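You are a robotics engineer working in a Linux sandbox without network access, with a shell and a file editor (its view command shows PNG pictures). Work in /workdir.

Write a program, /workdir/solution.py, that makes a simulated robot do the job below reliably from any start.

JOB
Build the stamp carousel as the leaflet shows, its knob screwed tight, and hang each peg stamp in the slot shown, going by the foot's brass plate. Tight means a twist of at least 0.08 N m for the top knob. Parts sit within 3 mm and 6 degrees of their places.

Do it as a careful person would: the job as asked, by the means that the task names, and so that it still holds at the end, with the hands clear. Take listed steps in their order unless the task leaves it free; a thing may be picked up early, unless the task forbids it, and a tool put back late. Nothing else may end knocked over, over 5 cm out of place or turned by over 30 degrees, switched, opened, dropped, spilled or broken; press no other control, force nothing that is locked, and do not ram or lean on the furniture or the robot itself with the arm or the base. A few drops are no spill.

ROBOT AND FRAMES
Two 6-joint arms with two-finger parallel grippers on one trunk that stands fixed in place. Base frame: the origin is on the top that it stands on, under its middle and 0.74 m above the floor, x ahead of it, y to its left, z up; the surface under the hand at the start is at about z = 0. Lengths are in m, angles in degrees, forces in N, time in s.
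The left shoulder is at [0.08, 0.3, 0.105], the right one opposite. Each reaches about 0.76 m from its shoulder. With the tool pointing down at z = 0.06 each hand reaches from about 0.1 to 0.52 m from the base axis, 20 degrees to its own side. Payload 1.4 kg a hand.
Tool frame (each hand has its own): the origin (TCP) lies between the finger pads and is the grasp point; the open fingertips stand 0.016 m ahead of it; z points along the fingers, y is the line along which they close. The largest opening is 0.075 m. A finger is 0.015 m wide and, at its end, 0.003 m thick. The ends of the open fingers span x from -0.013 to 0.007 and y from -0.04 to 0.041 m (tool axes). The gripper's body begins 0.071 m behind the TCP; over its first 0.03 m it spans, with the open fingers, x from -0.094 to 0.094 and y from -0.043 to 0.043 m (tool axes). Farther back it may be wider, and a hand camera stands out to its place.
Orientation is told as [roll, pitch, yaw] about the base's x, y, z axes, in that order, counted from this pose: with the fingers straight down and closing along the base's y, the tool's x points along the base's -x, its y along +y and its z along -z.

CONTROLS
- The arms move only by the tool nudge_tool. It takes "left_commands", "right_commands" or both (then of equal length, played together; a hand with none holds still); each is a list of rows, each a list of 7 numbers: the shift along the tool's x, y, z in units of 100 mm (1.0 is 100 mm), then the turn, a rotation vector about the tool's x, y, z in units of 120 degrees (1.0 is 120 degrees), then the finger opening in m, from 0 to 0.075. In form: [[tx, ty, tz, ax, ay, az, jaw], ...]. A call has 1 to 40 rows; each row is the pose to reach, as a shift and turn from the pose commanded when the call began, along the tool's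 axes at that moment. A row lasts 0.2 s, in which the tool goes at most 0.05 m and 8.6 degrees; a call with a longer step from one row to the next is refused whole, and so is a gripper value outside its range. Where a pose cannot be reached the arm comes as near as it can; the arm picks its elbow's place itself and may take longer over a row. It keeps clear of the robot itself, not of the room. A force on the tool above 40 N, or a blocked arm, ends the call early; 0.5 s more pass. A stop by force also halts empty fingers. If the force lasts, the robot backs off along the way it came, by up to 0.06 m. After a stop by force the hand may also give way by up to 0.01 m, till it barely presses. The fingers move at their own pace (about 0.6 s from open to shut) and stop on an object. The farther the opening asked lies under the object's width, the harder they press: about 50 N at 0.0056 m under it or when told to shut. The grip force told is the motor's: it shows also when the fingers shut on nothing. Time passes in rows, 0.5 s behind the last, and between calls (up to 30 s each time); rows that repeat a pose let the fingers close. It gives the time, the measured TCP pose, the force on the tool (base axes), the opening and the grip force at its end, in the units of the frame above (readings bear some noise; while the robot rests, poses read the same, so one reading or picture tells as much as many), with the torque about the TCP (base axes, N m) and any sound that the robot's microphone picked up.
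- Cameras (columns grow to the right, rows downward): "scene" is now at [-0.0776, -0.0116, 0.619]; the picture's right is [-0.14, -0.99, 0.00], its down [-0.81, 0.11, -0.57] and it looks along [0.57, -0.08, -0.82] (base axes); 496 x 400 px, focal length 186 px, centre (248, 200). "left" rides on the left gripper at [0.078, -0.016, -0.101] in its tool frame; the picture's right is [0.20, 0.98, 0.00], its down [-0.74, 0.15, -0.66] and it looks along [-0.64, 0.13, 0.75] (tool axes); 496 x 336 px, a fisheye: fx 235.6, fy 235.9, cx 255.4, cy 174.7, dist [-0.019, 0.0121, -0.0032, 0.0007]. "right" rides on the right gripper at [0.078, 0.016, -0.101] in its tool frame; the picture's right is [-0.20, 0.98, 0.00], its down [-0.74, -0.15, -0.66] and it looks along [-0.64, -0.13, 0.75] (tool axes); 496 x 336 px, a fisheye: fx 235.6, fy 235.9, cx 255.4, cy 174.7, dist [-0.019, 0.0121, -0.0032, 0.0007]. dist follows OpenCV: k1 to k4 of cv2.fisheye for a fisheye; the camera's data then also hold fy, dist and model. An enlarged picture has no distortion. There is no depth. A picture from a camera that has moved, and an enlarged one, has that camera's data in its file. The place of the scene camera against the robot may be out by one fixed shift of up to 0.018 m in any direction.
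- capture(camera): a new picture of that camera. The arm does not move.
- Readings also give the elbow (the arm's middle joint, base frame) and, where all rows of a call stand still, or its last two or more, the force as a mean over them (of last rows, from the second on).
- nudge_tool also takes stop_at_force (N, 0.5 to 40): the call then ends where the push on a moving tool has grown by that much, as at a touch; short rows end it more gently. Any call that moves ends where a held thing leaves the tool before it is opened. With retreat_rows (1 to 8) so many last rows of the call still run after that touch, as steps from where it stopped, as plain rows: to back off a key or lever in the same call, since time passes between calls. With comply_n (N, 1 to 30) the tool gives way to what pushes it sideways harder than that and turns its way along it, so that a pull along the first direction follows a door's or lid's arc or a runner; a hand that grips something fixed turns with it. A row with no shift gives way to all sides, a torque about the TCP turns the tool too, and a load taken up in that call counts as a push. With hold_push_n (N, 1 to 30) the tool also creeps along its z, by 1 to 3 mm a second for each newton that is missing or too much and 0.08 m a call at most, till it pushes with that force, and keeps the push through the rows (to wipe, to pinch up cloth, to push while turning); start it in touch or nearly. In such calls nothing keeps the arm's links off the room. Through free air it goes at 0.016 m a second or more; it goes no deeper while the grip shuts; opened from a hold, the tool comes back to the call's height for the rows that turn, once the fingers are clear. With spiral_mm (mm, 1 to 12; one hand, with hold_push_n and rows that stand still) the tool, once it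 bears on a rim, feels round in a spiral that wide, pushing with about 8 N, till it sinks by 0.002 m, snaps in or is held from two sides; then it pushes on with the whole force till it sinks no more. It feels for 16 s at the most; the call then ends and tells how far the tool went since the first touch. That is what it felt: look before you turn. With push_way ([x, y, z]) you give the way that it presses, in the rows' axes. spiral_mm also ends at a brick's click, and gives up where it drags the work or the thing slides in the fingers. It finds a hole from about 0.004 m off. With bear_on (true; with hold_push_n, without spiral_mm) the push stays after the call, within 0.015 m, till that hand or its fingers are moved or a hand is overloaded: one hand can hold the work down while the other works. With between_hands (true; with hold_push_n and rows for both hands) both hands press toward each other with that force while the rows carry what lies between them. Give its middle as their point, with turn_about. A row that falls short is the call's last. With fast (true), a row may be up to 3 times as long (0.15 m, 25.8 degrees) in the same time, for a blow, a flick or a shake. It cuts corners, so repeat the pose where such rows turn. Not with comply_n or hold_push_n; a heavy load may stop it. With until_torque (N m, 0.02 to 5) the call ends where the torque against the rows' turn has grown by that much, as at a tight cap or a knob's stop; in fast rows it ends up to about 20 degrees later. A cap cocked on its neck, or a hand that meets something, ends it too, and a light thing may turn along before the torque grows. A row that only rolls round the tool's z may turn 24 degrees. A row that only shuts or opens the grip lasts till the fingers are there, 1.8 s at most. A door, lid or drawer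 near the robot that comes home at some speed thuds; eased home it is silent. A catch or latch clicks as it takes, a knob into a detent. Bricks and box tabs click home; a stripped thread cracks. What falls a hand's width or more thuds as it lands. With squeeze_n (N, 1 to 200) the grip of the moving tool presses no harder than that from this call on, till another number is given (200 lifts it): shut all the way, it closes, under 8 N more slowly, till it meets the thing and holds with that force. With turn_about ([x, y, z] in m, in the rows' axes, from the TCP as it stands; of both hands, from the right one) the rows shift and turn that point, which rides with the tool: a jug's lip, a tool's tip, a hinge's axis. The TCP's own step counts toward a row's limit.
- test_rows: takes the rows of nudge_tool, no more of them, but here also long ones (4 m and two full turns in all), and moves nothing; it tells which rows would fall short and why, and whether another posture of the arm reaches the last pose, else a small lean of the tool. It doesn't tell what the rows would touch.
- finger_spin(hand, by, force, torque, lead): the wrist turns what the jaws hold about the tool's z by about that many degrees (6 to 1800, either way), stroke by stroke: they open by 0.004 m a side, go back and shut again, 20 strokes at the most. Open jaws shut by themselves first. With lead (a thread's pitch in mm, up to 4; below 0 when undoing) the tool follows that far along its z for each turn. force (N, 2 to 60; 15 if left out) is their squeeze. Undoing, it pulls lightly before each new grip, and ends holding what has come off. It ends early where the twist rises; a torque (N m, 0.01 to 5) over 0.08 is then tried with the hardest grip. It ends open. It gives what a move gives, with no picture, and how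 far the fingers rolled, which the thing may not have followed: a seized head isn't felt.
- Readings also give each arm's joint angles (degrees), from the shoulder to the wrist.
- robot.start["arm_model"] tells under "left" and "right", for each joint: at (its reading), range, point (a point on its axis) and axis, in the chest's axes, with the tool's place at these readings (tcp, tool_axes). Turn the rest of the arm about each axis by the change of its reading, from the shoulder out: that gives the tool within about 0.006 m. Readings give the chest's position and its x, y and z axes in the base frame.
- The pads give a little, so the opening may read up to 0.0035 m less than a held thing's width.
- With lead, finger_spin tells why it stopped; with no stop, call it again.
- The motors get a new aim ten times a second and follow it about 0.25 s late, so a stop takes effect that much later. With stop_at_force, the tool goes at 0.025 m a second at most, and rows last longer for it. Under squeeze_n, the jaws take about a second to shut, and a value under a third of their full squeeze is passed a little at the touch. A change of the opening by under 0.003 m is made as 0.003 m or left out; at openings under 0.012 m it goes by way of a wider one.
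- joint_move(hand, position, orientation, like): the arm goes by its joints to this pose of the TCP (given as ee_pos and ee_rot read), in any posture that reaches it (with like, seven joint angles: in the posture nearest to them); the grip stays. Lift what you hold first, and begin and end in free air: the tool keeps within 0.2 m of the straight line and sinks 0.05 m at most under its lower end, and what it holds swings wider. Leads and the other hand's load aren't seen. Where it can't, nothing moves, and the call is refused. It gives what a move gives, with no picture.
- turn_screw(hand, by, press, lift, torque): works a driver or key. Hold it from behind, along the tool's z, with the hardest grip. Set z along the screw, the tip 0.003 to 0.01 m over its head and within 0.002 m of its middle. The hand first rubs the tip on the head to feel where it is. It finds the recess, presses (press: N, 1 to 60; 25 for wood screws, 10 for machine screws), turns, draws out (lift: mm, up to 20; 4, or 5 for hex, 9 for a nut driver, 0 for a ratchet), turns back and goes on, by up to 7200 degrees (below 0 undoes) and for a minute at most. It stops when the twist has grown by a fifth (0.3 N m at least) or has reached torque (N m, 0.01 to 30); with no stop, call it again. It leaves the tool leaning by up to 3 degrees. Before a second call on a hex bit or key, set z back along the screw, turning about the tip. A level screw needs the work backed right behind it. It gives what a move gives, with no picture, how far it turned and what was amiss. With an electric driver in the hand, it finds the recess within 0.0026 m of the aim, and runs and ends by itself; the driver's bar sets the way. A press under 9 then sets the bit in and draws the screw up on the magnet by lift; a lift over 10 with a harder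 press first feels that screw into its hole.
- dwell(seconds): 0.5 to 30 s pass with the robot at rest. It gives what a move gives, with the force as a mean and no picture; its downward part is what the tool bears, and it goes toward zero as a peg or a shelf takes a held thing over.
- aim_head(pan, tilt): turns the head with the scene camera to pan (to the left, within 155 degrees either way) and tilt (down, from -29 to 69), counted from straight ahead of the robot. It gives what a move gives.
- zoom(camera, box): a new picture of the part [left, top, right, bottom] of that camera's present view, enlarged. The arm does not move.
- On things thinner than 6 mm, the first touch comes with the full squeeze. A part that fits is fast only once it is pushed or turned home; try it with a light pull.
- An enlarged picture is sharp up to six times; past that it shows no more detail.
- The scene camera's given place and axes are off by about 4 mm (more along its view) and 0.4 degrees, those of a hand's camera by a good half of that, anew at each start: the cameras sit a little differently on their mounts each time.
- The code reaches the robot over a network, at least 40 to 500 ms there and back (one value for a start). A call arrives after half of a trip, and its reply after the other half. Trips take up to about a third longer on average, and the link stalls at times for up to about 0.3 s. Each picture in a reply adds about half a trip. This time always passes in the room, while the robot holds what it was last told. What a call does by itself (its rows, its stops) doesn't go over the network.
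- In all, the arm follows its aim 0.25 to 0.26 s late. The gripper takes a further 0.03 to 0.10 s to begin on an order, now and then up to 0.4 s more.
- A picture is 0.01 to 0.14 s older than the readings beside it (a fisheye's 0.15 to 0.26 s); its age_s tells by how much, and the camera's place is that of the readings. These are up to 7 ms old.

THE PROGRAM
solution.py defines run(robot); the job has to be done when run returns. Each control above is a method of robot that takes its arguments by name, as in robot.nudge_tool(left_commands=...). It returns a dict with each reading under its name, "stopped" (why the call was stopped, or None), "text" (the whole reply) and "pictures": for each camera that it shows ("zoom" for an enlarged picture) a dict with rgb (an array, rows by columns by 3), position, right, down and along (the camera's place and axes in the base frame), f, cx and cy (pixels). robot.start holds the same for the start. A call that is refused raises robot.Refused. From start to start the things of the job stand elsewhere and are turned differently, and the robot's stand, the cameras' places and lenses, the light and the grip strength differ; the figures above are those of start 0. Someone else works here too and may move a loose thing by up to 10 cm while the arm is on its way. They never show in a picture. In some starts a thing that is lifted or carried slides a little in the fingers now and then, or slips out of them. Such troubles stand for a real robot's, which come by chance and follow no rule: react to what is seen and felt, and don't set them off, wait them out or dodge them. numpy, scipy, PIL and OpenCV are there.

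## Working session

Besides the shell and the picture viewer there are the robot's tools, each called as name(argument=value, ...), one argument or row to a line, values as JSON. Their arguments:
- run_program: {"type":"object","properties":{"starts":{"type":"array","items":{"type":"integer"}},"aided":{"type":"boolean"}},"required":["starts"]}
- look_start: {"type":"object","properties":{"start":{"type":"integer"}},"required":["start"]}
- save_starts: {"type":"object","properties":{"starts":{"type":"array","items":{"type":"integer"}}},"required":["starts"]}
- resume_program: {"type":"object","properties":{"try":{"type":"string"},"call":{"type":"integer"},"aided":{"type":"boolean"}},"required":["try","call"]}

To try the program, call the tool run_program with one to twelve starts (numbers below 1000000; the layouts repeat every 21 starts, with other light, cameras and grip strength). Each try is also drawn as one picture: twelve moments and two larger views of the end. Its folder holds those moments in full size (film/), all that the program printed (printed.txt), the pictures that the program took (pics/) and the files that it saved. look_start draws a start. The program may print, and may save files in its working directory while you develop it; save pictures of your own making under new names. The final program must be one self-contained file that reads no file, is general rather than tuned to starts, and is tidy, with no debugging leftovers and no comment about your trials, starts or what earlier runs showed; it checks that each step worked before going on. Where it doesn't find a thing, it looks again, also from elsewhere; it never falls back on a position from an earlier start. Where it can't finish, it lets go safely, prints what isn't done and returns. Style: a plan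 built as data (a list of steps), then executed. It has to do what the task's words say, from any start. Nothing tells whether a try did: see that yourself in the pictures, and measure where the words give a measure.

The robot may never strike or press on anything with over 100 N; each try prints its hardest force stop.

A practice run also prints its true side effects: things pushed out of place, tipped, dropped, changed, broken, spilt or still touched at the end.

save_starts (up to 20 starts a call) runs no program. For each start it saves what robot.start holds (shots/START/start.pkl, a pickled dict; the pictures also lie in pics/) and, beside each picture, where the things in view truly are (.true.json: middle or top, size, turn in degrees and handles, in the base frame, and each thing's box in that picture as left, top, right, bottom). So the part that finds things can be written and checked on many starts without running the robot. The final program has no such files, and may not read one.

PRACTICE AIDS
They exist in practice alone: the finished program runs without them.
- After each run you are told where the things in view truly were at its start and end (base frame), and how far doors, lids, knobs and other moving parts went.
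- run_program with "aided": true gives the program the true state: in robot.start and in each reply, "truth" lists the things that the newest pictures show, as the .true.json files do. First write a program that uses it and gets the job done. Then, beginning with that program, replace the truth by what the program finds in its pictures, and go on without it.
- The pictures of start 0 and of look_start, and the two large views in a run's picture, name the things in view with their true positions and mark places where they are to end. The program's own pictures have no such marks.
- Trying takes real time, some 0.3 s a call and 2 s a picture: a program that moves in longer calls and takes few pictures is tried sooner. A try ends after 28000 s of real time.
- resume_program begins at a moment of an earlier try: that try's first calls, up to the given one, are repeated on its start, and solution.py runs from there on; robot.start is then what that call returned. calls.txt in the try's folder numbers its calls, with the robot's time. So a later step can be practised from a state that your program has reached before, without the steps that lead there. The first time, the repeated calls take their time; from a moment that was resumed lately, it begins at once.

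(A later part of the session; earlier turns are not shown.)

run_program(
  starts=[55,56,57,58,59,60,61,63,64,65,66,67],
)

```text
start 55: the program ran to its end; ended at 1109 s after 595 calls; force stops 0; side effects: none; picture: runs/037_start55/film.png
truly, at the start (base frame, m): carousel foot middle [0.365, 0.01, 0.073], turned -91.0 degrees; brass collar middle [0.408, 0.302, 0.004], turned 145.0 degrees; spindle sleeve middle [0.357, 0.135, 0.018], turned 151.0 degrees; large slotted wheel middle [0.421, -0.191, 0.009], turned -88.0 degrees; spindle sleeve middle [0.477, 0.119, 0.018], turned -168.0 degrees; small slotted wheel middle [0.162, -0.062, 0.009], turned -64.0 degrees; brass collar middle [0.481, 0.2, 0.004], turned 153.0 degrees; large red peg stamp middle [0.151, 0.072, 0.027], turned 149.0 degrees; large orange peg stamp middle [0.41, 0.212, 0.027], turned -157.0 degrees; large yellow peg stamp middle [0.142, 0.234, 0.027], turned 153.0 degrees; large green peg stamp middle [0.267, 0.047, 0.027], turned -177.0 degrees; large teal peg stamp middle [0.271, 0.137, 0.027], turned -145.0 degrees; large blue peg stamp middle [0.207, 0.133, 0.027], turned -167.0 degrees; large purple peg stamp middle [0.273, 0.208, 0.027], turned 151.0 degrees; large pink peg stamp middle [0.317, 0.295, 0.027], turned -167.0 degrees; small white peg stamp middle [0.18, -0.226, 0.024], turned -165.0 degrees
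truly, at the end (base frame, m): carousel foot middle [0.365, 0.012, 0.073], turned -94.0 degrees; brass collar middle [0.365, 0.011, 0.132], turned 2.0 degrees; large slotted wheel middle [0.365, 0.012, 0.065], turned -93.0 degrees; spindle sleeve middle [0.365, 0.011, 0.092], turned 157.0 degrees; small slotted wheel middle [0.365, 0.012, 0.119], turned -95.0 degrees; large red peg stamp middle [0.303, -0.009, 0.053], turned 90.0 degrees; large orange peg stamp middle [0.337, -0.047, 0.053], turned 137.0 degrees; large yellow peg stamp middle [0.387, -0.049, 0.053], turned 122.0 degrees; large green peg stamp middle [0.424, -0.016, 0.053], turned -172.0 degrees; large teal peg stamp middle [0.427, 0.033, 0.053], turned -115.0 degrees; large blue peg stamp middle [0.393, 0.071, 0.053], turned 138.0 degrees; large purple peg stamp middle [0.344, 0.074, 0.053], turned 110.0 degrees; large pink peg stamp middle [0.306, 0.041, 0.053], turned 87.0 degrees; small white peg stamp middle [0.327, 0.014, 0.109], turned -160.0 degrees; small black peg stamp middle [0.361, -0.026, 0.109], turned -132.0 degrees; small grey peg stamp middle [0.402, 0.008, 0.109], turned -63.0 degrees
The carousel is built.

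start 56: the program ran to its end; ended at 1180 s after 583 calls; force stops 0; side effects: none; picture: runs/037_start56/film.png
truly, at the start (base frame, m): carousel foot middle [0.335, 0.033, 0.073], turned -99.0 degrees; brass collar middle [0.497, 0.277, 0.004], turned -175.0 degrees; spindle sleeve middle [0.504, 0.073, 0.018], turned -168.0 degrees; large slotted wheel middle [0.424, -0.253, 0.009], turned -89.0 degrees; spindle sleeve middle [0.461, 0.06, 0.018], turned -143.0 degrees; small slotted wheel middle [0.159, 0.002, 0.009], turned -51.0 degrees; brass collar middle [0.49, 0.224, 0.004], turned 176.0 degrees; large red peg stamp middle [0.224, 0.125, 0.027], turned 178.0 degrees; large orange peg stamp middle [0.397, 0.211, 0.027], turned 153.0 degrees; large yellow peg stamp middle [0.173, 0.28, 0.027], turned -170.0 degrees; large green peg stamp middle [0.342, 0.134, 0.027], turned -147.0 degrees; large teal peg stamp middle [0.275, 0.143, 0.027], turned -160.0 degrees; large blue peg stamp middle [0.34, 0.225, 0.027], turned 145.0 degrees; large purple peg stamp middle [0.261, 0.228, 0.027], turned -178.0 degrees; large pink peg stamp middle [0.294, 0.296, 0.027], turned -150.0 degrees; small white peg stamp middle [0.388, -0.139, 0.024], turned -157.0 degrees
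truly, at the end (base frame, m): carousel foot middle [0.334, 0.033, 0.073], turned -100.0 degrees; brass collar middle [0.334, 0.033, 0.132], turned 135.0 degrees; large slotted wheel middle [0.334, 0.033, 0.065], turned -9.0 degrees; small slotted wheel middle [0.334, 0.033, 0.119], turned -100.0 degrees; large red peg stamp middle [0.271, 0.018, 0.053], turned 121.0 degrees; large orange peg stamp middle [0.3, -0.022, 0.053], turned 58.0 degrees; large yellow peg stamp middle [0.349, -0.03, 0.053], turned 113.0 degrees; large green peg stamp middle [0.39, -0.001, 0.053], turned -79.0 degrees; large teal peg stamp middle [0.398, 0.048, 0.053], turned -147.0 degrees; large blue peg stamp middle [0.37, 0.088, 0.053], turned -177.0 degrees; large purple peg stamp middle [0.32, 0.097, 0.053], turned 115.0 degrees; large pink peg stamp middle [0.279, 0.068, 0.053], turned 98.0 degrees; small white peg stamp middle [0.297, 0.039, 0.109], turned 175.0 degrees; small black peg stamp middle [0.328, -0.004, 0.109], turned -95.0 degrees; small grey peg stamp middle [0.372, 0.026, 0.109], turned -174.0 degrees; small brown peg stamp middle [0.34, 0.07, 0.109], turned 167.0 degrees
The carousel is built.

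start 57: the program ran to its end; ended at 992 s after 583 calls; force stops 0; side effects: none; picture: runs/037_start57/film.png
truly, at the start (base frame, m): carousel foot middle [0.337, 0.031, 0.073], turned -75.0 degrees; brass collar middle [0.497, 0.271, 0.004], turned -141.0 degrees; spindle sleeve middle [0.435, 0.173, 0.018], turned 160.0 degrees; large slotted wheel middle [0.423, -0.218, 0.009], turned -86.0 degrees; spindle sleeve middle [0.468, 0.03, 0.018], turned 143.0 degrees; small slotted wheel middle [0.147, -0.015, 0.009], turned -125.0 degrees; brass collar middle [0.402, 0.268, 0.004], turned -161.0 degrees; large red peg stamp middle [0.204, 0.129, 0.027], turned 161.0 degrees; large orange peg stamp middle [0.38, 0.216, 0.027], turned 155.0 degrees; large yellow peg stamp middle [0.188, 0.232, 0.027], turned 164.0 degrees; large green peg stamp middle [0.346, 0.134, 0.027], turned 174.0 degrees; large teal peg stamp middle [0.279, 0.143, 0.027], turned 174.0 degrees; large blue peg stamp middle [0.329, 0.229, 0.027], turned 180.0 degrees; large purple peg stamp middle [0.136, 0.203, 0.027], turned 152.0 degrees; large pink peg stamp middle [0.257, 0.283, 0.027], turned 159.0 degrees; small white peg stamp middle [0.155, -0.166, 0.024], turned 172.0 degrees
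truly, at the end (base frame, m): carousel foot middle [0.309, -0.05, 0.073], turned -78.0 degrees; brass collar middle [0.309, -0.05, 0.132], turned -176.0 degrees; spindle sleeve middle [0.309, -0.05, 0.092], turned 126.0 degrees; large slotted wheel middle [0.309, -0.05, 0.065], turned -77.0 degrees; small slotted wheel middle [0.309, -0.05, 0.119], turned -78.0 degrees; large red peg stamp middle [0.255, -0.088, 0.053], turned 125.0 degrees; large orange peg stamp middle [0.299, -0.115, 0.053], turned 97.0 degrees; large yellow peg stamp middle [0.347, -0.104, 0.053], turned -173.0 degrees; large green peg stamp middle [0.373, -0.062, 0.053], turned 94.0 degrees; large blue peg stamp middle [0.32, 0.014, 0.053], turned 101.0 degrees; large purple peg stamp middle [0.271, 0.003, 0.053], turned 117.0 degrees; large pink peg stamp middle [0.245, -0.038, 0.053], turned 149.0 degrees; small white peg stamp middle [0.272, -0.059, 0.109], turned 163.0 degrees; small black peg stamp middle [0.317, -0.087, 0.109], turned -67.0 degrees; small grey peg stamp middle [0.346, -0.042, 0.109], turned -147.0 degrees; small brown peg stamp middle [0.301, -0.014, 0.109], turned 178.0 degrees
The carousel is built.

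start 58: the program ran to its end; ended at 1059 s after 570 calls; force stops 0; side effects: none; picture: runs/037_start58/film.png
truly, at the start (base frame, m): carousel foot middle [0.328, 0.027, 0.073], turned -84.0 degrees; brass collar middle [0.518, 0.264, 0.004], turned -169.0 degrees; spindle sleeve middle [0.354, 0.193, 0.018], turned -179.0 degrees; large slotted wheel middle [0.419, -0.179, 0.009], turned -86.0 degrees; spindle sleeve middle [0.498, -0.01, 0.018], turned 155.0 degrees; small slotted wheel middle [0.199, -0.114, 0.009], turned -83.0 degrees; brass collar middle [0.492, 0.122, 0.004], turned -170.0 degrees; large red peg stamp middle [0.248, 0.193, 0.027], turned -154.0 degrees; large orange peg stamp middle [0.419, 0.209, 0.027], turned -160.0 degrees; large yellow peg stamp middle [0.364, 0.241, 0.027], turned -164.0 degrees; large green peg stamp middle [0.442, 0.03, 0.027], turned 174.0 degrees; large teal peg stamp middle [0.295, 0.13, 0.027], turned 149.0 degrees; large blue peg stamp middle [0.368, 0.123, 0.027], turned 158.0 degrees; large purple peg stamp middle [0.261, 0.26, 0.027], turned -144.0 degrees; large pink peg stamp middle [0.194, 0.252, 0.027], turned -173.0 degrees; small white peg stamp middle [0.265, -0.204, 0.024], turned 165.0 degrees
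truly, at the end (base frame, m): carousel foot middle [0.328, 0.027, 0.073], turned -84.0 degrees; brass collar middle [0.328, 0.026, 0.132], turned 137.0 degrees; large slotted wheel middle [0.328, 0.026, 0.065], turned -84.0 degrees; spindle sleeve middle [0.328, 0.027, 0.092], turned 162.0 degrees; small slotted wheel middle [0.328, 0.027, 0.119], turned -84.0 degrees; large red peg stamp middle [0.27, -0.005, 0.053], turned -115.0 degrees; large orange peg stamp middle [0.31, -0.037, 0.053], turned 134.0 degrees; large yellow peg stamp middle [0.359, -0.031, 0.053], turned 154.0 degrees; large green peg stamp middle [0.39, 0.008, 0.053], turned -102.0 degrees; large teal peg stamp middle [0.385, 0.058, 0.053], turned -103.0 degrees; large blue peg stamp middle [0.346, 0.089, 0.053], turned 172.0 degrees; large purple peg stamp middle [0.297, 0.084, 0.053], turned 145.0 degrees; large pink peg stamp middle [0.265, 0.045, 0.053], turned 160.0 degrees; small white peg stamp middle [0.29, 0.022, 0.109], turned 162.0 degrees; small black peg stamp middle [0.331, -0.01, 0.109], turned -50.0 degrees; small grey peg stamp middle [0.365, 0.03, 0.109], turned -118.0 degrees
the large wheel: lwheel not found in its place
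The carousel is built.

start 59: the program ran to its end; ended at 650 s after 423 calls; force stops 0; side effects: none; picture: runs/037_start59/film.png
truly, at the start (base frame, m): carousel foot middle [0.323, 0.032, 0.073], turned -88.0 degrees; brass collar middle [0.472, 0.147, 0.004], turned -179.0 degrees; spindle sleeve middle [0.378, 0.159, 0.018], turned 167.0 degrees; large slotted wheel middle [0.426, -0.175, 0.009], turned -90.0 degrees; spindle sleeve middle [0.491, 0.07, 0.018], turned -158.0 degrees; small slotted wheel middle [0.229, -0.133, 0.009], turned -74.0 degrees; brass collar middle [0.486, 0.214, 0.004], turned -156.0 degrees; large red peg stamp middle [0.16, 0.064, 0.027], turned 168.0 degrees; large orange peg stamp middle [0.403, 0.243, 0.027], turned 151.0 degrees; large yellow peg stamp middle [0.155, 0.285, 0.027], turned -178.0 degrees; large green peg stamp middle [0.211, 0.057, 0.027], turned -158.0 degrees; large teal peg stamp middle [0.241, 0.149, 0.027], turned 162.0 degrees; large blue peg stamp middle [0.301, 0.132, 0.027], turned 155.0 degrees; large purple peg stamp middle [0.165, 0.123, 0.027], turned 164.0 degrees; large pink peg stamp middle [0.267, 0.201, 0.027], turned 163.0 degrees; small white peg stamp middle [0.287, -0.229, 0.024], turned 174.0 degrees
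truly, at the end (base frame, m): carousel foot middle [0.323, 0.032, 0.073], turned -88.0 degrees; large slotted wheel middle [0.324, 0.032, 0.065], turned -87.0 degrees; small slotted wheel middle [0.323, 0.032, 0.119], turned -88.0 degrees; brass collar middle [0.486, 0.214, 0.004], turned -156.0 degrees; large red peg stamp middle [0.265, 0.004, 0.053], turned 123.0 degrees; large orange peg stamp middle [0.302, -0.029, 0.053], turned 71.0 degrees; large yellow peg stamp middle [0.352, -0.026, 0.053], turned 77.0 degrees; large green peg stamp middle [0.385, 0.011, 0.053], turned -127.0 degrees; large teal peg stamp middle [0.383, 0.06, 0.053], turned -162.0 degrees; large blue peg stamp middle [0.345, 0.094, 0.053], turned 134.0 degrees; large purple peg stamp middle [0.295, 0.091, 0.053], turned 141.0 degrees; large pink peg stamp middle [0.262, 0.054, 0.053], turned 164.0 degrees; small white peg stamp middle [0.286, 0.03, 0.11], turned 167.0 degrees; small black peg stamp middle [0.118, -0.203, 0.024], turned 169.0 degrees; small grey peg stamp middle [0.36, 0.034, 0.11], turned 9.0 degrees; small brown peg stamp middle [0.322, 0.069, 0.109], turned -161.0 degrees
the small black stamp: there is no way to set black aside
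the small black stamp: there is no way to set black aside
the small black stamp: there is no way to set black aside
the small black stamp: there is no way to set black aside
the small black stamp: there is no way to set black aside
the small black stamp: there is no way to set black aside
the small black stamp: there is no way to set black aside
the small black stamp: there is no way to set black aside
the small black stamp: there is no way to set black aside
the small black stamp: there is no way to set black aside
the small black stamp: there is no way to set black aside
the small black stamp: there is no way to set black aside
the small black stamp: there is no way to set black aside
the small black stamp: there is no way to set black aside
the small black stamp: there is no way to set black aside
the small black stamp: there is no way to set black aside
the small black stamp: there is no way to set black aside
the small black stamp: there is no way to set black aside
the small black stamp: there is no way to set black aside
the small black stamp: there is no way to set black aside
the small black stamp: there is no way to set black aside
the small black stamp: there is no way to set black aside
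the small black stamp: there is no way to set black aside
the small black stamp: there is no way to set black aside
Not done: the small black stamp, the upper collar, the knob

start 60: the program ran to its end; ended at 1169 s after 579 calls; force stops 0; side effects: none; picture: runs/037_start60/film.png
truly, at the start (base frame, m): carousel foot middle [0.313, 0.013, 0.073], turned -85.0 degrees; brass collar middle [0.397, 0.287, 0.004], turned 174.0 degrees; spindle sleeve middle [0.431, 0.19, 0.018], turned 171.0 degrees; large slotted wheel middle [0.417, -0.216, 0.009], turned -100.0 degrees; spindle sleeve middle [0.484, 0.068, 0.018], turned 149.0 degrees; small slotted wheel middle [0.153, -0.064, 0.009], turned -109.0 degrees; brass collar middle [0.483, 0.166, 0.004], turned -161.0 degrees; large red peg stamp middle [0.164, 0.092, 0.027], turned -151.0 degrees; large orange peg stamp middle [0.377, 0.219, 0.027], turned -179.0 degrees; large yellow peg stamp middle [0.189, 0.291, 0.027], turned 168.0 degrees; large green peg stamp middle [0.331, 0.119, 0.027], turned 161.0 degrees; large teal peg stamp middle [0.179, 0.039, 0.027], turned -161.0 degrees; large blue peg stamp middle [0.265, 0.13, 0.027], turned 164.0 degrees; large purple peg stamp middle [0.214, 0.211, 0.027], turned 148.0 degrees; large pink peg stamp middle [0.468, 0.249, 0.027], turned 154.0 degrees; small white peg stamp middle [0.287, -0.235, 0.024], turned 170.0 degrees
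truly, at the end (base frame, m): carousel foot middle [0.313, 0.013, 0.073], turned -85.0 degrees; brass collar middle [0.313, 0.013, 0.132], turned 58.0 degrees; large slotted wheel middle [0.312, 0.013, 0.065], turned -85.0 degrees; small slotted wheel middle [0.313, 0.013, 0.119], turned -85.0 degrees; large red peg stamp middle [0.255, -0.017, 0.053], turned 155.0 degrees; large orange peg stamp middle [0.293, -0.049, 0.053], turned 103.0 degrees; large yellow peg stamp middle [0.343, -0.044, 0.053], turned 45.0 degrees; large green peg stamp middle [0.375, -0.006, 0.053], turned -117.0 degrees; large teal peg stamp middle [0.37, 0.043, 0.053], turned -104.0 degrees; large blue peg stamp middle [0.331, 0.075, 0.053], turned 96.0 degrees; large purple peg stamp middle [0.282, 0.071, 0.053], turned 86.0 degrees; large pink peg stamp middle [0.25, 0.033, 0.053], turned 144.0 degrees; small white peg stamp middle [0.276, 0.01, 0.109], turned 155.0 degrees; small black peg stamp middle [0.315, -0.024, 0.109], turned -87.0 degrees; small grey peg stamp middle [0.35, 0.016, 0.109], turned -94.0 degrees; small brown peg stamp middle [0.309, 0.05, 0.109], turned -167.0 degrees
The carousel is built.

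start 61: the program ran to its end; ended at 1054 s after 589 calls; force stops 0; side effects: none; picture: runs/037_start61/film.png
truly, at the start (base frame, m): carousel foot middle [0.345, 0.029, 0.073], turned -99.0 degrees; brass collar middle [0.511, 0.271, 0.004], turned 177.0 degrees; spindle sleeve middle [0.301, 0.21, 0.018], turned 158.0 degrees; large slotted wheel middle [0.417, -0.196, 0.009], turned -88.0 degrees; spindle sleeve middle [0.37, 0.192, 0.018], turned -168.0 degrees; small slotted wheel middle [0.144, -0.059, 0.009], turned -100.0 degrees; brass collar middle [0.409, 0.271, 0.004], turned 165.0 degrees; large red peg stamp middle [0.202, 0.114, 0.027], turned -180.0 degrees; large orange peg stamp middle [0.354, 0.24, 0.027], turned 168.0 degrees; large yellow peg stamp middle [0.139, 0.272, 0.027], turned 160.0 degrees; large green peg stamp middle [0.345, 0.127, 0.027], turned -170.0 degrees; large teal peg stamp middle [0.227, 0.063, 0.027], turned -153.0 degrees; large blue peg stamp middle [0.245, 0.178, 0.027], turned -176.0 degrees; large purple peg stamp middle [0.189, 0.198, 0.027], turned 159.0 degrees; large pink peg stamp middle [0.305, 0.282, 0.027], turned -169.0 degrees; small white peg stamp middle [0.27, -0.137, 0.024], turned 166.0 degrees
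truly, at the end (base frame, m): carousel foot middle [0.345, 0.029, 0.073], turned -99.0 degrees; brass collar middle [0.344, 0.029, 0.132], turned 127.0 degrees; spindle sleeve middle [0.345, 0.029, 0.092], turned 138.0 degrees; large slotted wheel middle [0.345, 0.029, 0.065], turned -99.0 degrees; small slotted wheel middle [0.344, 0.029, 0.119], turned -99.0 degrees; large red peg stamp middle [0.281, 0.014, 0.053], turned 123.0 degrees; large orange peg stamp middle [0.311, -0.027, 0.053], turned 77.0 degrees; large yellow peg stamp middle [0.359, -0.034, 0.053], turned -17.0 degrees; large green peg stamp middle [0.401, -0.004, 0.053], turned -102.0 degrees; large teal peg stamp middle [0.408, 0.044, 0.053], turned -120.0 degrees; large blue peg stamp middle [0.379, 0.085, 0.053], turned 112.0 degrees; large purple peg stamp middle [0.329, 0.093, 0.053], turned 94.0 degrees; large pink peg stamp middle [0.289, 0.064, 0.053], turned 149.0 degrees; small white peg stamp middle [0.307, 0.036, 0.109], turned -144.0 degrees; small black peg stamp middle [0.338, -0.008, 0.109], turned -99.0 degrees; small grey peg stamp middle [0.381, 0.023, 0.109], turned -109.0 degrees
The carousel is built.

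start 63: the program ran to its end; ended at 1164 s after 575 calls; force stops 0; side effects: none; picture: runs/037_start63/film.png
truly, at the start (base frame, m): carousel foot middle [0.327, 0.029, 0.073], turned -89.0 degrees; brass collar middle [0.494, 0.284, 0.004], turned -178.0 degrees; spindle sleeve middle [0.445, 0.148, 0.018], turned -152.0 degrees; large slotted wheel middle [0.417, -0.214, 0.009], turned -84.0 degrees; spindle sleeve middle [0.414, 0.102, 0.018], turned 164.0 degrees; small slotted wheel middle [0.175, -0.101, 0.009], turned -64.0 degrees; brass collar middle [0.399, 0.263, 0.004], turned -164.0 degrees; large red peg stamp middle [0.181, 0.091, 0.027], turned -163.0 degrees; large orange peg stamp middle [0.335, 0.23, 0.027], turned -166.0 degrees; large yellow peg stamp middle [0.191, 0.216, 0.027], turned -179.0 degrees; large green peg stamp middle [0.34, 0.122, 0.027], turned -167.0 degrees; large teal peg stamp middle [0.273, 0.153, 0.027], turned -179.0 degrees; large blue peg stamp middle [0.352, 0.177, 0.027], turned 171.0 degrees; large purple peg stamp middle [0.275, 0.259, 0.027], turned 169.0 degrees; large pink peg stamp middle [0.33, 0.279, 0.027], turned 178.0 degrees; small white peg stamp middle [0.286, -0.186, 0.024], turned 172.0 degrees
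truly, at the end (base frame, m): carousel foot middle [0.327, 0.029, 0.073], turned -89.0 degrees; brass collar middle [0.327, 0.028, 0.132], turned 55.0 degrees; large slotted wheel middle [0.327, 0.029, 0.065], turned -89.0 degrees; small slotted wheel middle [0.327, 0.028, 0.119], turned -89.0 degrees; large red peg stamp middle [0.268, 0.002, 0.053], turned 151.0 degrees; large orange peg stamp middle [0.304, -0.033, 0.053], turned 112.0 degrees; large yellow peg stamp middle [0.354, -0.031, 0.053], turned 124.0 degrees; large green peg stamp middle [0.388, 0.005, 0.053], turned -148.0 degrees; large teal peg stamp middle [0.387, 0.055, 0.053], turned -115.0 degrees; large blue peg stamp middle [0.35, 0.09, 0.053], turned 90.0 degrees; large purple peg stamp middle [0.3, 0.088, 0.053], turned 103.0 degrees; large pink peg stamp middle [0.266, 0.052, 0.053], turned 158.0 degrees; small white peg stamp middle [0.289, 0.028, 0.109], turned 154.0 degrees; small black peg stamp middle [0.327, -0.009, 0.109], turned -127.0 degrees; small grey peg stamp middle [0.364, 0.029, 0.109], turned -134.0 degrees; small brown peg stamp middle [0.325, 0.066, 0.109], turned -160.0 degrees
The carousel is built.

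start 64: the program ran to its end; ended at 1044 s after 580 calls; force stops 0; side effects: none; picture: runs/037_start64/film.png
truly, at the start (base frame, m): carousel foot middle [0.331, 0.022, 0.073], turned -82.0 degrees; brass collar middle [0.482, 0.215, 0.004], turned -162.0 degrees; spindle sleeve middle [0.403, 0.204, 0.018], turned -167.0 degrees; large slotted wheel middle [0.418, -0.216, 0.009], turned -98.0 degrees; spindle sleeve middle [0.491, 0.016, 0.018], turned 146.0 degrees; small slotted wheel middle [0.14, -0.038, 0.009], turned -107.0 degrees; brass collar middle [0.418, 0.247, 0.004], turned -168.0 degrees; large red peg stamp middle [0.221, 0.101, 0.027], turned -159.0 degrees; large orange peg stamp middle [0.328, 0.24, 0.027], turned -179.0 degrees; large yellow peg stamp middle [0.214, 0.264, 0.027], turned 170.0 degrees; large green peg stamp middle [0.343, 0.141, 0.027], turned -176.0 degrees; large teal peg stamp middle [0.167, 0.071, 0.027], turned 167.0 degrees; large blue peg stamp middle [0.336, 0.189, 0.027], turned 169.0 degrees; large purple peg stamp middle [0.216, 0.208, 0.027], turned 150.0 degrees; large pink peg stamp middle [0.284, 0.158, 0.027], turned 171.0 degrees; small white peg stamp middle [0.281, -0.207, 0.024], turned 171.0 degrees
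truly, at the end (base frame, m): carousel foot middle [0.331, 0.023, 0.073], turned -83.0 degrees; brass collar middle [0.331, 0.023, 0.132], turned 155.0 degrees; spindle sleeve middle [0.331, 0.023, 0.092], turned 160.0 degrees; large slotted wheel middle [0.33, 0.023, 0.065], turned -82.0 degrees; small slotted wheel middle [0.331, 0.023, 0.119], turned -83.0 degrees; large red peg stamp middle [0.274, -0.011, 0.053], turned 162.0 degrees; large orange peg stamp middle [0.314, -0.04, 0.053], turned 107.0 degrees; large yellow peg stamp middle [0.364, -0.033, 0.053], turned 100.0 degrees; large green peg stamp middle [0.394, 0.007, 0.053], turned -140.0 degrees; large blue peg stamp middle [0.346, 0.086, 0.053], turned 85.0 degrees; large purple peg stamp middle [0.297, 0.079, 0.053], turned 101.0 degrees; large pink peg stamp middle [0.267, 0.04, 0.053], turned -174.0 degrees; small white peg stamp middle [0.292, 0.018, 0.109], turned 159.0 degrees; small black peg stamp middle [0.336, -0.014, 0.109], turned -105.0 degrees; small grey peg stamp middle [0.369, 0.028, 0.109], turned -134.0 degrees; small brown peg stamp middle [0.326, 0.06, 0.109], turned -171.0 degrees
The carousel is built.

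start 65: the program ran to its end; ended at 1095 s after 595 calls; force stops 0; side effects: none; picture: runs/037_start65/film.png
truly, at the start (base frame, m): carousel foot middle [0.349, 0.012, 0.073], turned -84.0 degrees; brass collar middle [0.488, 0.283, 0.004], turned 179.0 degrees; spindle sleeve middle [0.485, 0.1, 0.018], turned 168.0 degrees; large slotted wheel middle [0.405, -0.22, 0.009], turned -91.0 degrees; spindle sleeve middle [0.441, 0.042, 0.018], turned -170.0 degrees; small slotted wheel middle [0.144, -0.004, 0.009], turned -114.0 degrees; brass collar middle [0.407, 0.212, 0.004], turned 171.0 degrees; large red peg stamp middle [0.223, 0.12, 0.027], turned -170.0 degrees; large orange peg stamp middle [0.378, 0.269, 0.027], turned 166.0 degrees; large yellow peg stamp middle [0.261, 0.288, 0.027], turned 149.0 degrees; large green peg stamp middle [0.329, 0.134, 0.027], turned -163.0 degrees; large teal peg stamp middle [0.278, 0.166, 0.027], turned -177.0 degrees; large blue peg stamp middle [0.319, 0.225, 0.027], turned 157.0 degrees; large purple peg stamp middle [0.159, 0.129, 0.027], turned -149.0 degrees; large pink peg stamp middle [0.319, 0.304, 0.027], turned 176.0 degrees; small white peg stamp middle [0.271, -0.231, 0.024], turned 159.0 degrees
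truly, at the end (base frame, m): carousel foot middle [0.349, 0.012, 0.073], turned -84.0 degrees; brass collar middle [0.349, 0.012, 0.132], turned 66.0 degrees; spindle sleeve middle [0.349, 0.012, 0.092], turned 134.0 degrees; large slotted wheel middle [0.349, 0.012, 0.065], turned -84.0 degrees; small slotted wheel middle [0.349, 0.012, 0.119], turned -85.0 degrees; large red peg stamp middle [0.293, -0.021, 0.053], turned 150.0 degrees; large orange peg stamp middle [0.331, -0.051, 0.053], turned 79.0 degrees; large yellow peg stamp middle [0.381, -0.045, 0.053], turned 37.0 degrees; large green peg stamp middle [0.412, -0.007, 0.053], turned -138.0 degrees; large blue peg stamp middle [0.367, 0.074, 0.053], turned 71.0 degrees; large purple peg stamp middle [0.317, 0.068, 0.053], turned -169.0 degrees; large pink peg stamp middle [0.287, 0.03, 0.053], turned 70.0 degrees; small white peg stamp middle [0.311, 0.008, 0.109], turned 155.0 degrees; small black peg stamp middle [0.352, -0.025, 0.109], turned 19.0 degrees; small grey peg stamp middle [0.386, 0.015, 0.109], turned -74.0 degrees; small brown peg stamp middle [0.345, 0.049, 0.109], turned 155.0 degrees
The carousel is built.

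start 66: the program ran to its end; ended at 1104 s after 587 calls; force stops 0; side effects: none; picture: runs/037_start66/film.png
truly, at the start (base frame, m): carousel foot middle [0.34, 0.037, 0.073], turned -91.0 degrees; brass collar middle [0.497, 0.301, 0.004], turned 155.0 degrees; spindle sleeve middle [0.415, 0.201, 0.018], turned -160.0 degrees; large slotted wheel middle [0.419, -0.228, 0.009], turned -90.0 degrees; spindle sleeve middle [0.498, 0.11, 0.018], turned 154.0 degrees; small slotted wheel middle [0.171, 0.001, 0.009], turned -73.0 degrees; brass collar middle [0.467, 0.173, 0.004], turned -169.0 degrees; large red peg stamp middle [0.167, 0.112, 0.027], turned -165.0 degrees; large orange peg stamp middle [0.265, 0.173, 0.027], turned 179.0 degrees; large yellow peg stamp middle [0.223, 0.298, 0.027], turned 163.0 degrees; large green peg stamp middle [0.445, 0.014, 0.027], turned 171.0 degrees; large teal peg stamp middle [0.218, 0.132, 0.027], turned 168.0 degrees; large blue peg stamp middle [0.364, 0.224, 0.027], turned 164.0 degrees; large purple peg stamp middle [0.356, 0.133, 0.027], turned 176.0 degrees; large pink peg stamp middle [0.427, 0.278, 0.027], turned -177.0 degrees; small white peg stamp middle [0.25, -0.161, 0.024], turned -174.0 degrees
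truly, at the end (base frame, m): carousel foot middle [0.34, 0.037, 0.073], turned -91.0 degrees; brass collar middle [0.341, 0.038, 0.132], turned 74.0 degrees; large slotted wheel middle [0.341, 0.038, 0.065], turned -91.0 degrees; small slotted wheel middle [0.34, 0.038, 0.119], turned -91.0 degrees; large red peg stamp middle [0.28, 0.014, 0.053], turned 136.0 degrees; large orange peg stamp middle [0.314, -0.022, 0.053], turned 175.0 degrees; large yellow peg stamp middle [0.365, -0.023, 0.053], turned 64.0 degrees; large green peg stamp middle [0.401, 0.012, 0.053], turned 158.0 degrees; large teal peg stamp middle [0.402, 0.061, 0.053], turned -159.0 degrees; large blue peg stamp middle [0.367, 0.098, 0.053], turned 71.0 degrees; large purple peg stamp middle [0.317, 0.098, 0.053], turned -142.0 degrees; large pink peg stamp middle [0.281, 0.065, 0.053], turned 160.0 degrees; small white peg stamp middle [0.303, 0.039, 0.109], turned -105.0 degrees; small black peg stamp middle [0.339, 0.001, 0.109], turned -20.0 degrees; small grey peg stamp middle [0.378, 0.036, 0.109], turned -102.0 degrees; small brown peg stamp middle [0.342, 0.075, 0.109], turned -111.0 degrees
the lower collar: collar1 is not under the hand
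The carousel is built.

start 67: the program ran to its end; ended at 957 s after 580 calls; force stops 0; side effects: none; picture: runs/037_start67/film.png
truly, at the start (base frame, m): carousel foot middle [0.325, 0.025, 0.073], turned -86.0 degrees; brass collar middle [0.478, 0.172, 0.004], turned 171.0 degrees; spindle sleeve middle [0.371, 0.136, 0.018], turned -178.0 degrees; large slotted wheel middle [0.42, -0.197, 0.009], turned -90.0 degrees; spindle sleeve middle [0.499, -0.027, 0.018], turned -145.0 degrees; small slotted wheel middle [0.162, -0.057, 0.009], turned -119.0 degrees; brass collar middle [0.444, 0.233, 0.004], turned 150.0 degrees; large red peg stamp middle [0.212, 0.076, 0.027], turned 154.0 degrees; large orange peg stamp middle [0.208, 0.14, 0.027], turned 165.0 degrees; large yellow peg stamp middle [0.207, 0.255, 0.027], turned -155.0 degrees; large green peg stamp middle [0.462, 0.049, 0.027], turned 146.0 degrees; large teal peg stamp middle [0.264, 0.149, 0.027], turned -176.0 degrees; large blue peg stamp middle [0.356, 0.192, 0.027], turned 179.0 degrees; large purple peg stamp middle [0.284, 0.214, 0.027], turned 147.0 degrees; large pink peg stamp middle [0.335, 0.29, 0.027], turned 161.0 degrees; small white peg stamp middle [0.249, -0.161, 0.024], turned -156.0 degrees
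truly, at the end (base frame, m): carousel foot middle [0.325, 0.025, 0.073], turned -86.0 degrees; large slotted wheel middle [0.325, 0.025, 0.065], turned -86.0 degrees; small slotted wheel middle [0.325, 0.025, 0.119], turned -86.0 degrees; brass collar middle [0.325, 0.025, 0.132], turned 127.0 degrees; large red peg stamp middle [0.267, -0.005, 0.053], turned 109.0 degrees; large orange peg stamp middle [0.305, -0.038, 0.053], turned 166.0 degrees; large yellow peg stamp middle [0.355, -0.033, 0.053], turned 132.0 degrees; large green peg stamp middle [0.387, 0.004, 0.053], turned 166.0 degrees; large teal peg stamp middle [0.383, 0.054, 0.053], turned -139.0 degrees; large blue peg stamp middle [0.345, 0.087, 0.053], turned 102.0 degrees; large purple peg stamp middle [0.295, 0.083, 0.053], turned 105.0 degrees; large pink peg stamp middle [0.263, 0.046, 0.053], turned 72.0 degrees; small white peg stamp middle [0.287, 0.021, 0.109], turned 178.0 degrees; small black peg stamp middle [0.327, -0.013, 0.109], turned -109.0 degrees; small grey peg stamp middle [0.362, 0.027, 0.109], turned -164.0 degrees; small brown peg stamp middle [0.322, 0.062, 0.109], turned -61.0 degrees
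The carousel is built.
```

```bash
cd /workdir && grep -n "foot\|=====" runs/037_start57/dev.txt | grep -v "onfoot" | cut -c1-220 | head -14; echo; grep -n "=====\|CHECKPOINT" runs/037_start59/dev.txt | tail -14 | cut -c1-160; cat t61.py; grep -h "===== black" runs/0*_start{17,38}/dev.txt
```

```text
3:find scene zoom foot:0.91 lwheel:1.00 swheel:0.98 red:1.00 orange:1.00 yellow:1.00 green:1.00 teal:0.98 blue:1.00 purple:0.98 pink:1.00 brown:1.00 black:1.00 grey:1.00 white:1.00 collar1:1.00 collar2:1.00 sleeve1:1.00 
12:16 see left full n=151 low=foot:0.15/12! dtool=[-0.4 -0.9 -2.   0.3  0.3 -0.4]
15:18 see left full n=226 low=foot:0.13/55! dtool=[-0.4  0.2 -2.1  0.6  0.1 -0.2]
18:20 see left full n=214 low=foot:0.05/41! dtool=[ 1.   1.3 -1.8  0.3 -0.2  0.1]
22:23 see right full n=219 low=foot:0.08/25! dtool=[-0.9  1.2  0.7  1.  -1.7 -0.1]
25:25 see right full n=185 low=foot:0.16/35!,teal:0.64/12 dtool=[ 0.6 -2.6 -1.   0.2 -0.  -0.3]
31:29 see right full n=226 low=foot:0.06/52! dtool=[-1.4 -0.6 -1.2 -0.4 -0.1  0.2]
34:31 see right full n=236 low=foot:0.06/33! dtool=[ 0.4 -1.2 -0.3 -0.2 -0.2 -0.1]
36:38 see scene zoom n=940 low=foot:0.03/105!
37:find scene zoom foot:0.86@[310.4 -52.2   0. ][0. 0. 1.]
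42:===== collar1 left tilt 28 spin 90 cost 7.7/1.2 at [404.3 264.8   0. ] out [0. 0. 0.]
68:===== sleeve1 left tilt 28 spin 330 cost 4.3/0.0 at [469.9  26.5   0. ] out [0. 0. 0.]
97:===== lwheel right tilt 34 spin 290 cost 0.7/0.0 at [ 424.1 -222.8    0. ] out [0. 0. 0.]
125:===== green right tilt 30 spin 60 cost 6.0/0.5 at [348.6 131.6   0. ] out [0. 0. 0.]

322:===== sleeve2 left tilt 34 spin 320 cost 1.1/0.1 at [489.3  71.7   0. ] out [0. 0. 0.]
346:CHECKPOINT 321 the upper sleeve
347:===== swheel left tilt 28 spin 280 cost 1.1/0.0 at [ 227.1 -131.3    0. ] out [0. 0. 0.]
374:CHECKPOINT 347 the small wheel
375:===== white right tilt 22 spin 20 cost 4.5/0.0 at [ 284.8 -227.8    0. ] out [0. 0. 0.]
398:CHECKPOINT 369 the small white stamp
399:===== brown left tilt 22 spin 260 cost 4.3/0.0 at [ 104.8 -129.6    0. ] out [0. 0. 0.]
424:CHECKPOINT 393 the small brown stamp
438:CHECKPOINT 394 the small black stamp
439:===== grey right tilt -24 spin 80 cost 19.5/0.8 at [ 163.6 -281.1    0. ] out [0. 0. 0.]
464:CHECKPOINT 418 the small grey stamp
468:CHECKPOINT 421 the inspection
482:CHECKPOINT 422 the small black stamp
484:CHECKPOINT 423 clearing the hands
from lib import *
run,n=sys.argv[1].split(':'); R=Replay(run); w=World(R); k=Builder(w); set_state(w,pickle.load(open(f'{R.dir}/ck{n}.pkl','rb')))
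p=w.parts[sys.argv[2]]; job=[j for s in PLAN for j in s if p.name in j.choices][0]
print(w.pose(p).p*1e3,w.pose(p).axis,(w.pose(p)(p.middle*UP)-w.pose(w.foot).p)*1e3)
def show(pk): return pk and (pk.grip.arm.name,'cost %.1f/%.1f'%(pk.cost,pk.crowding),'ends' if pk.grip.by_ends else 'across',pk.grip.tool(w.pose(p),pk.spin).axis,pk.way_out*1e3)
t=time.time(); print('direct',show(k.pick_for(job,p)),time.time()-t)
for arm,seat in list(k.spare_seats(p))[:4]: print(arm.name,seat.home.p*1e3,show(choose_pick(w,p,seat,[arm])))
===== black right tilt -24 spin 0 cost 20.1/7.5 at [ 117.3 -209.9    0. ] out [0. 0. 0.]
===== black right tilt -24 spin 0 cost 13.2/1.3 at [ 125.2 -205.1    0. ] out [0. 0. 0.]
```

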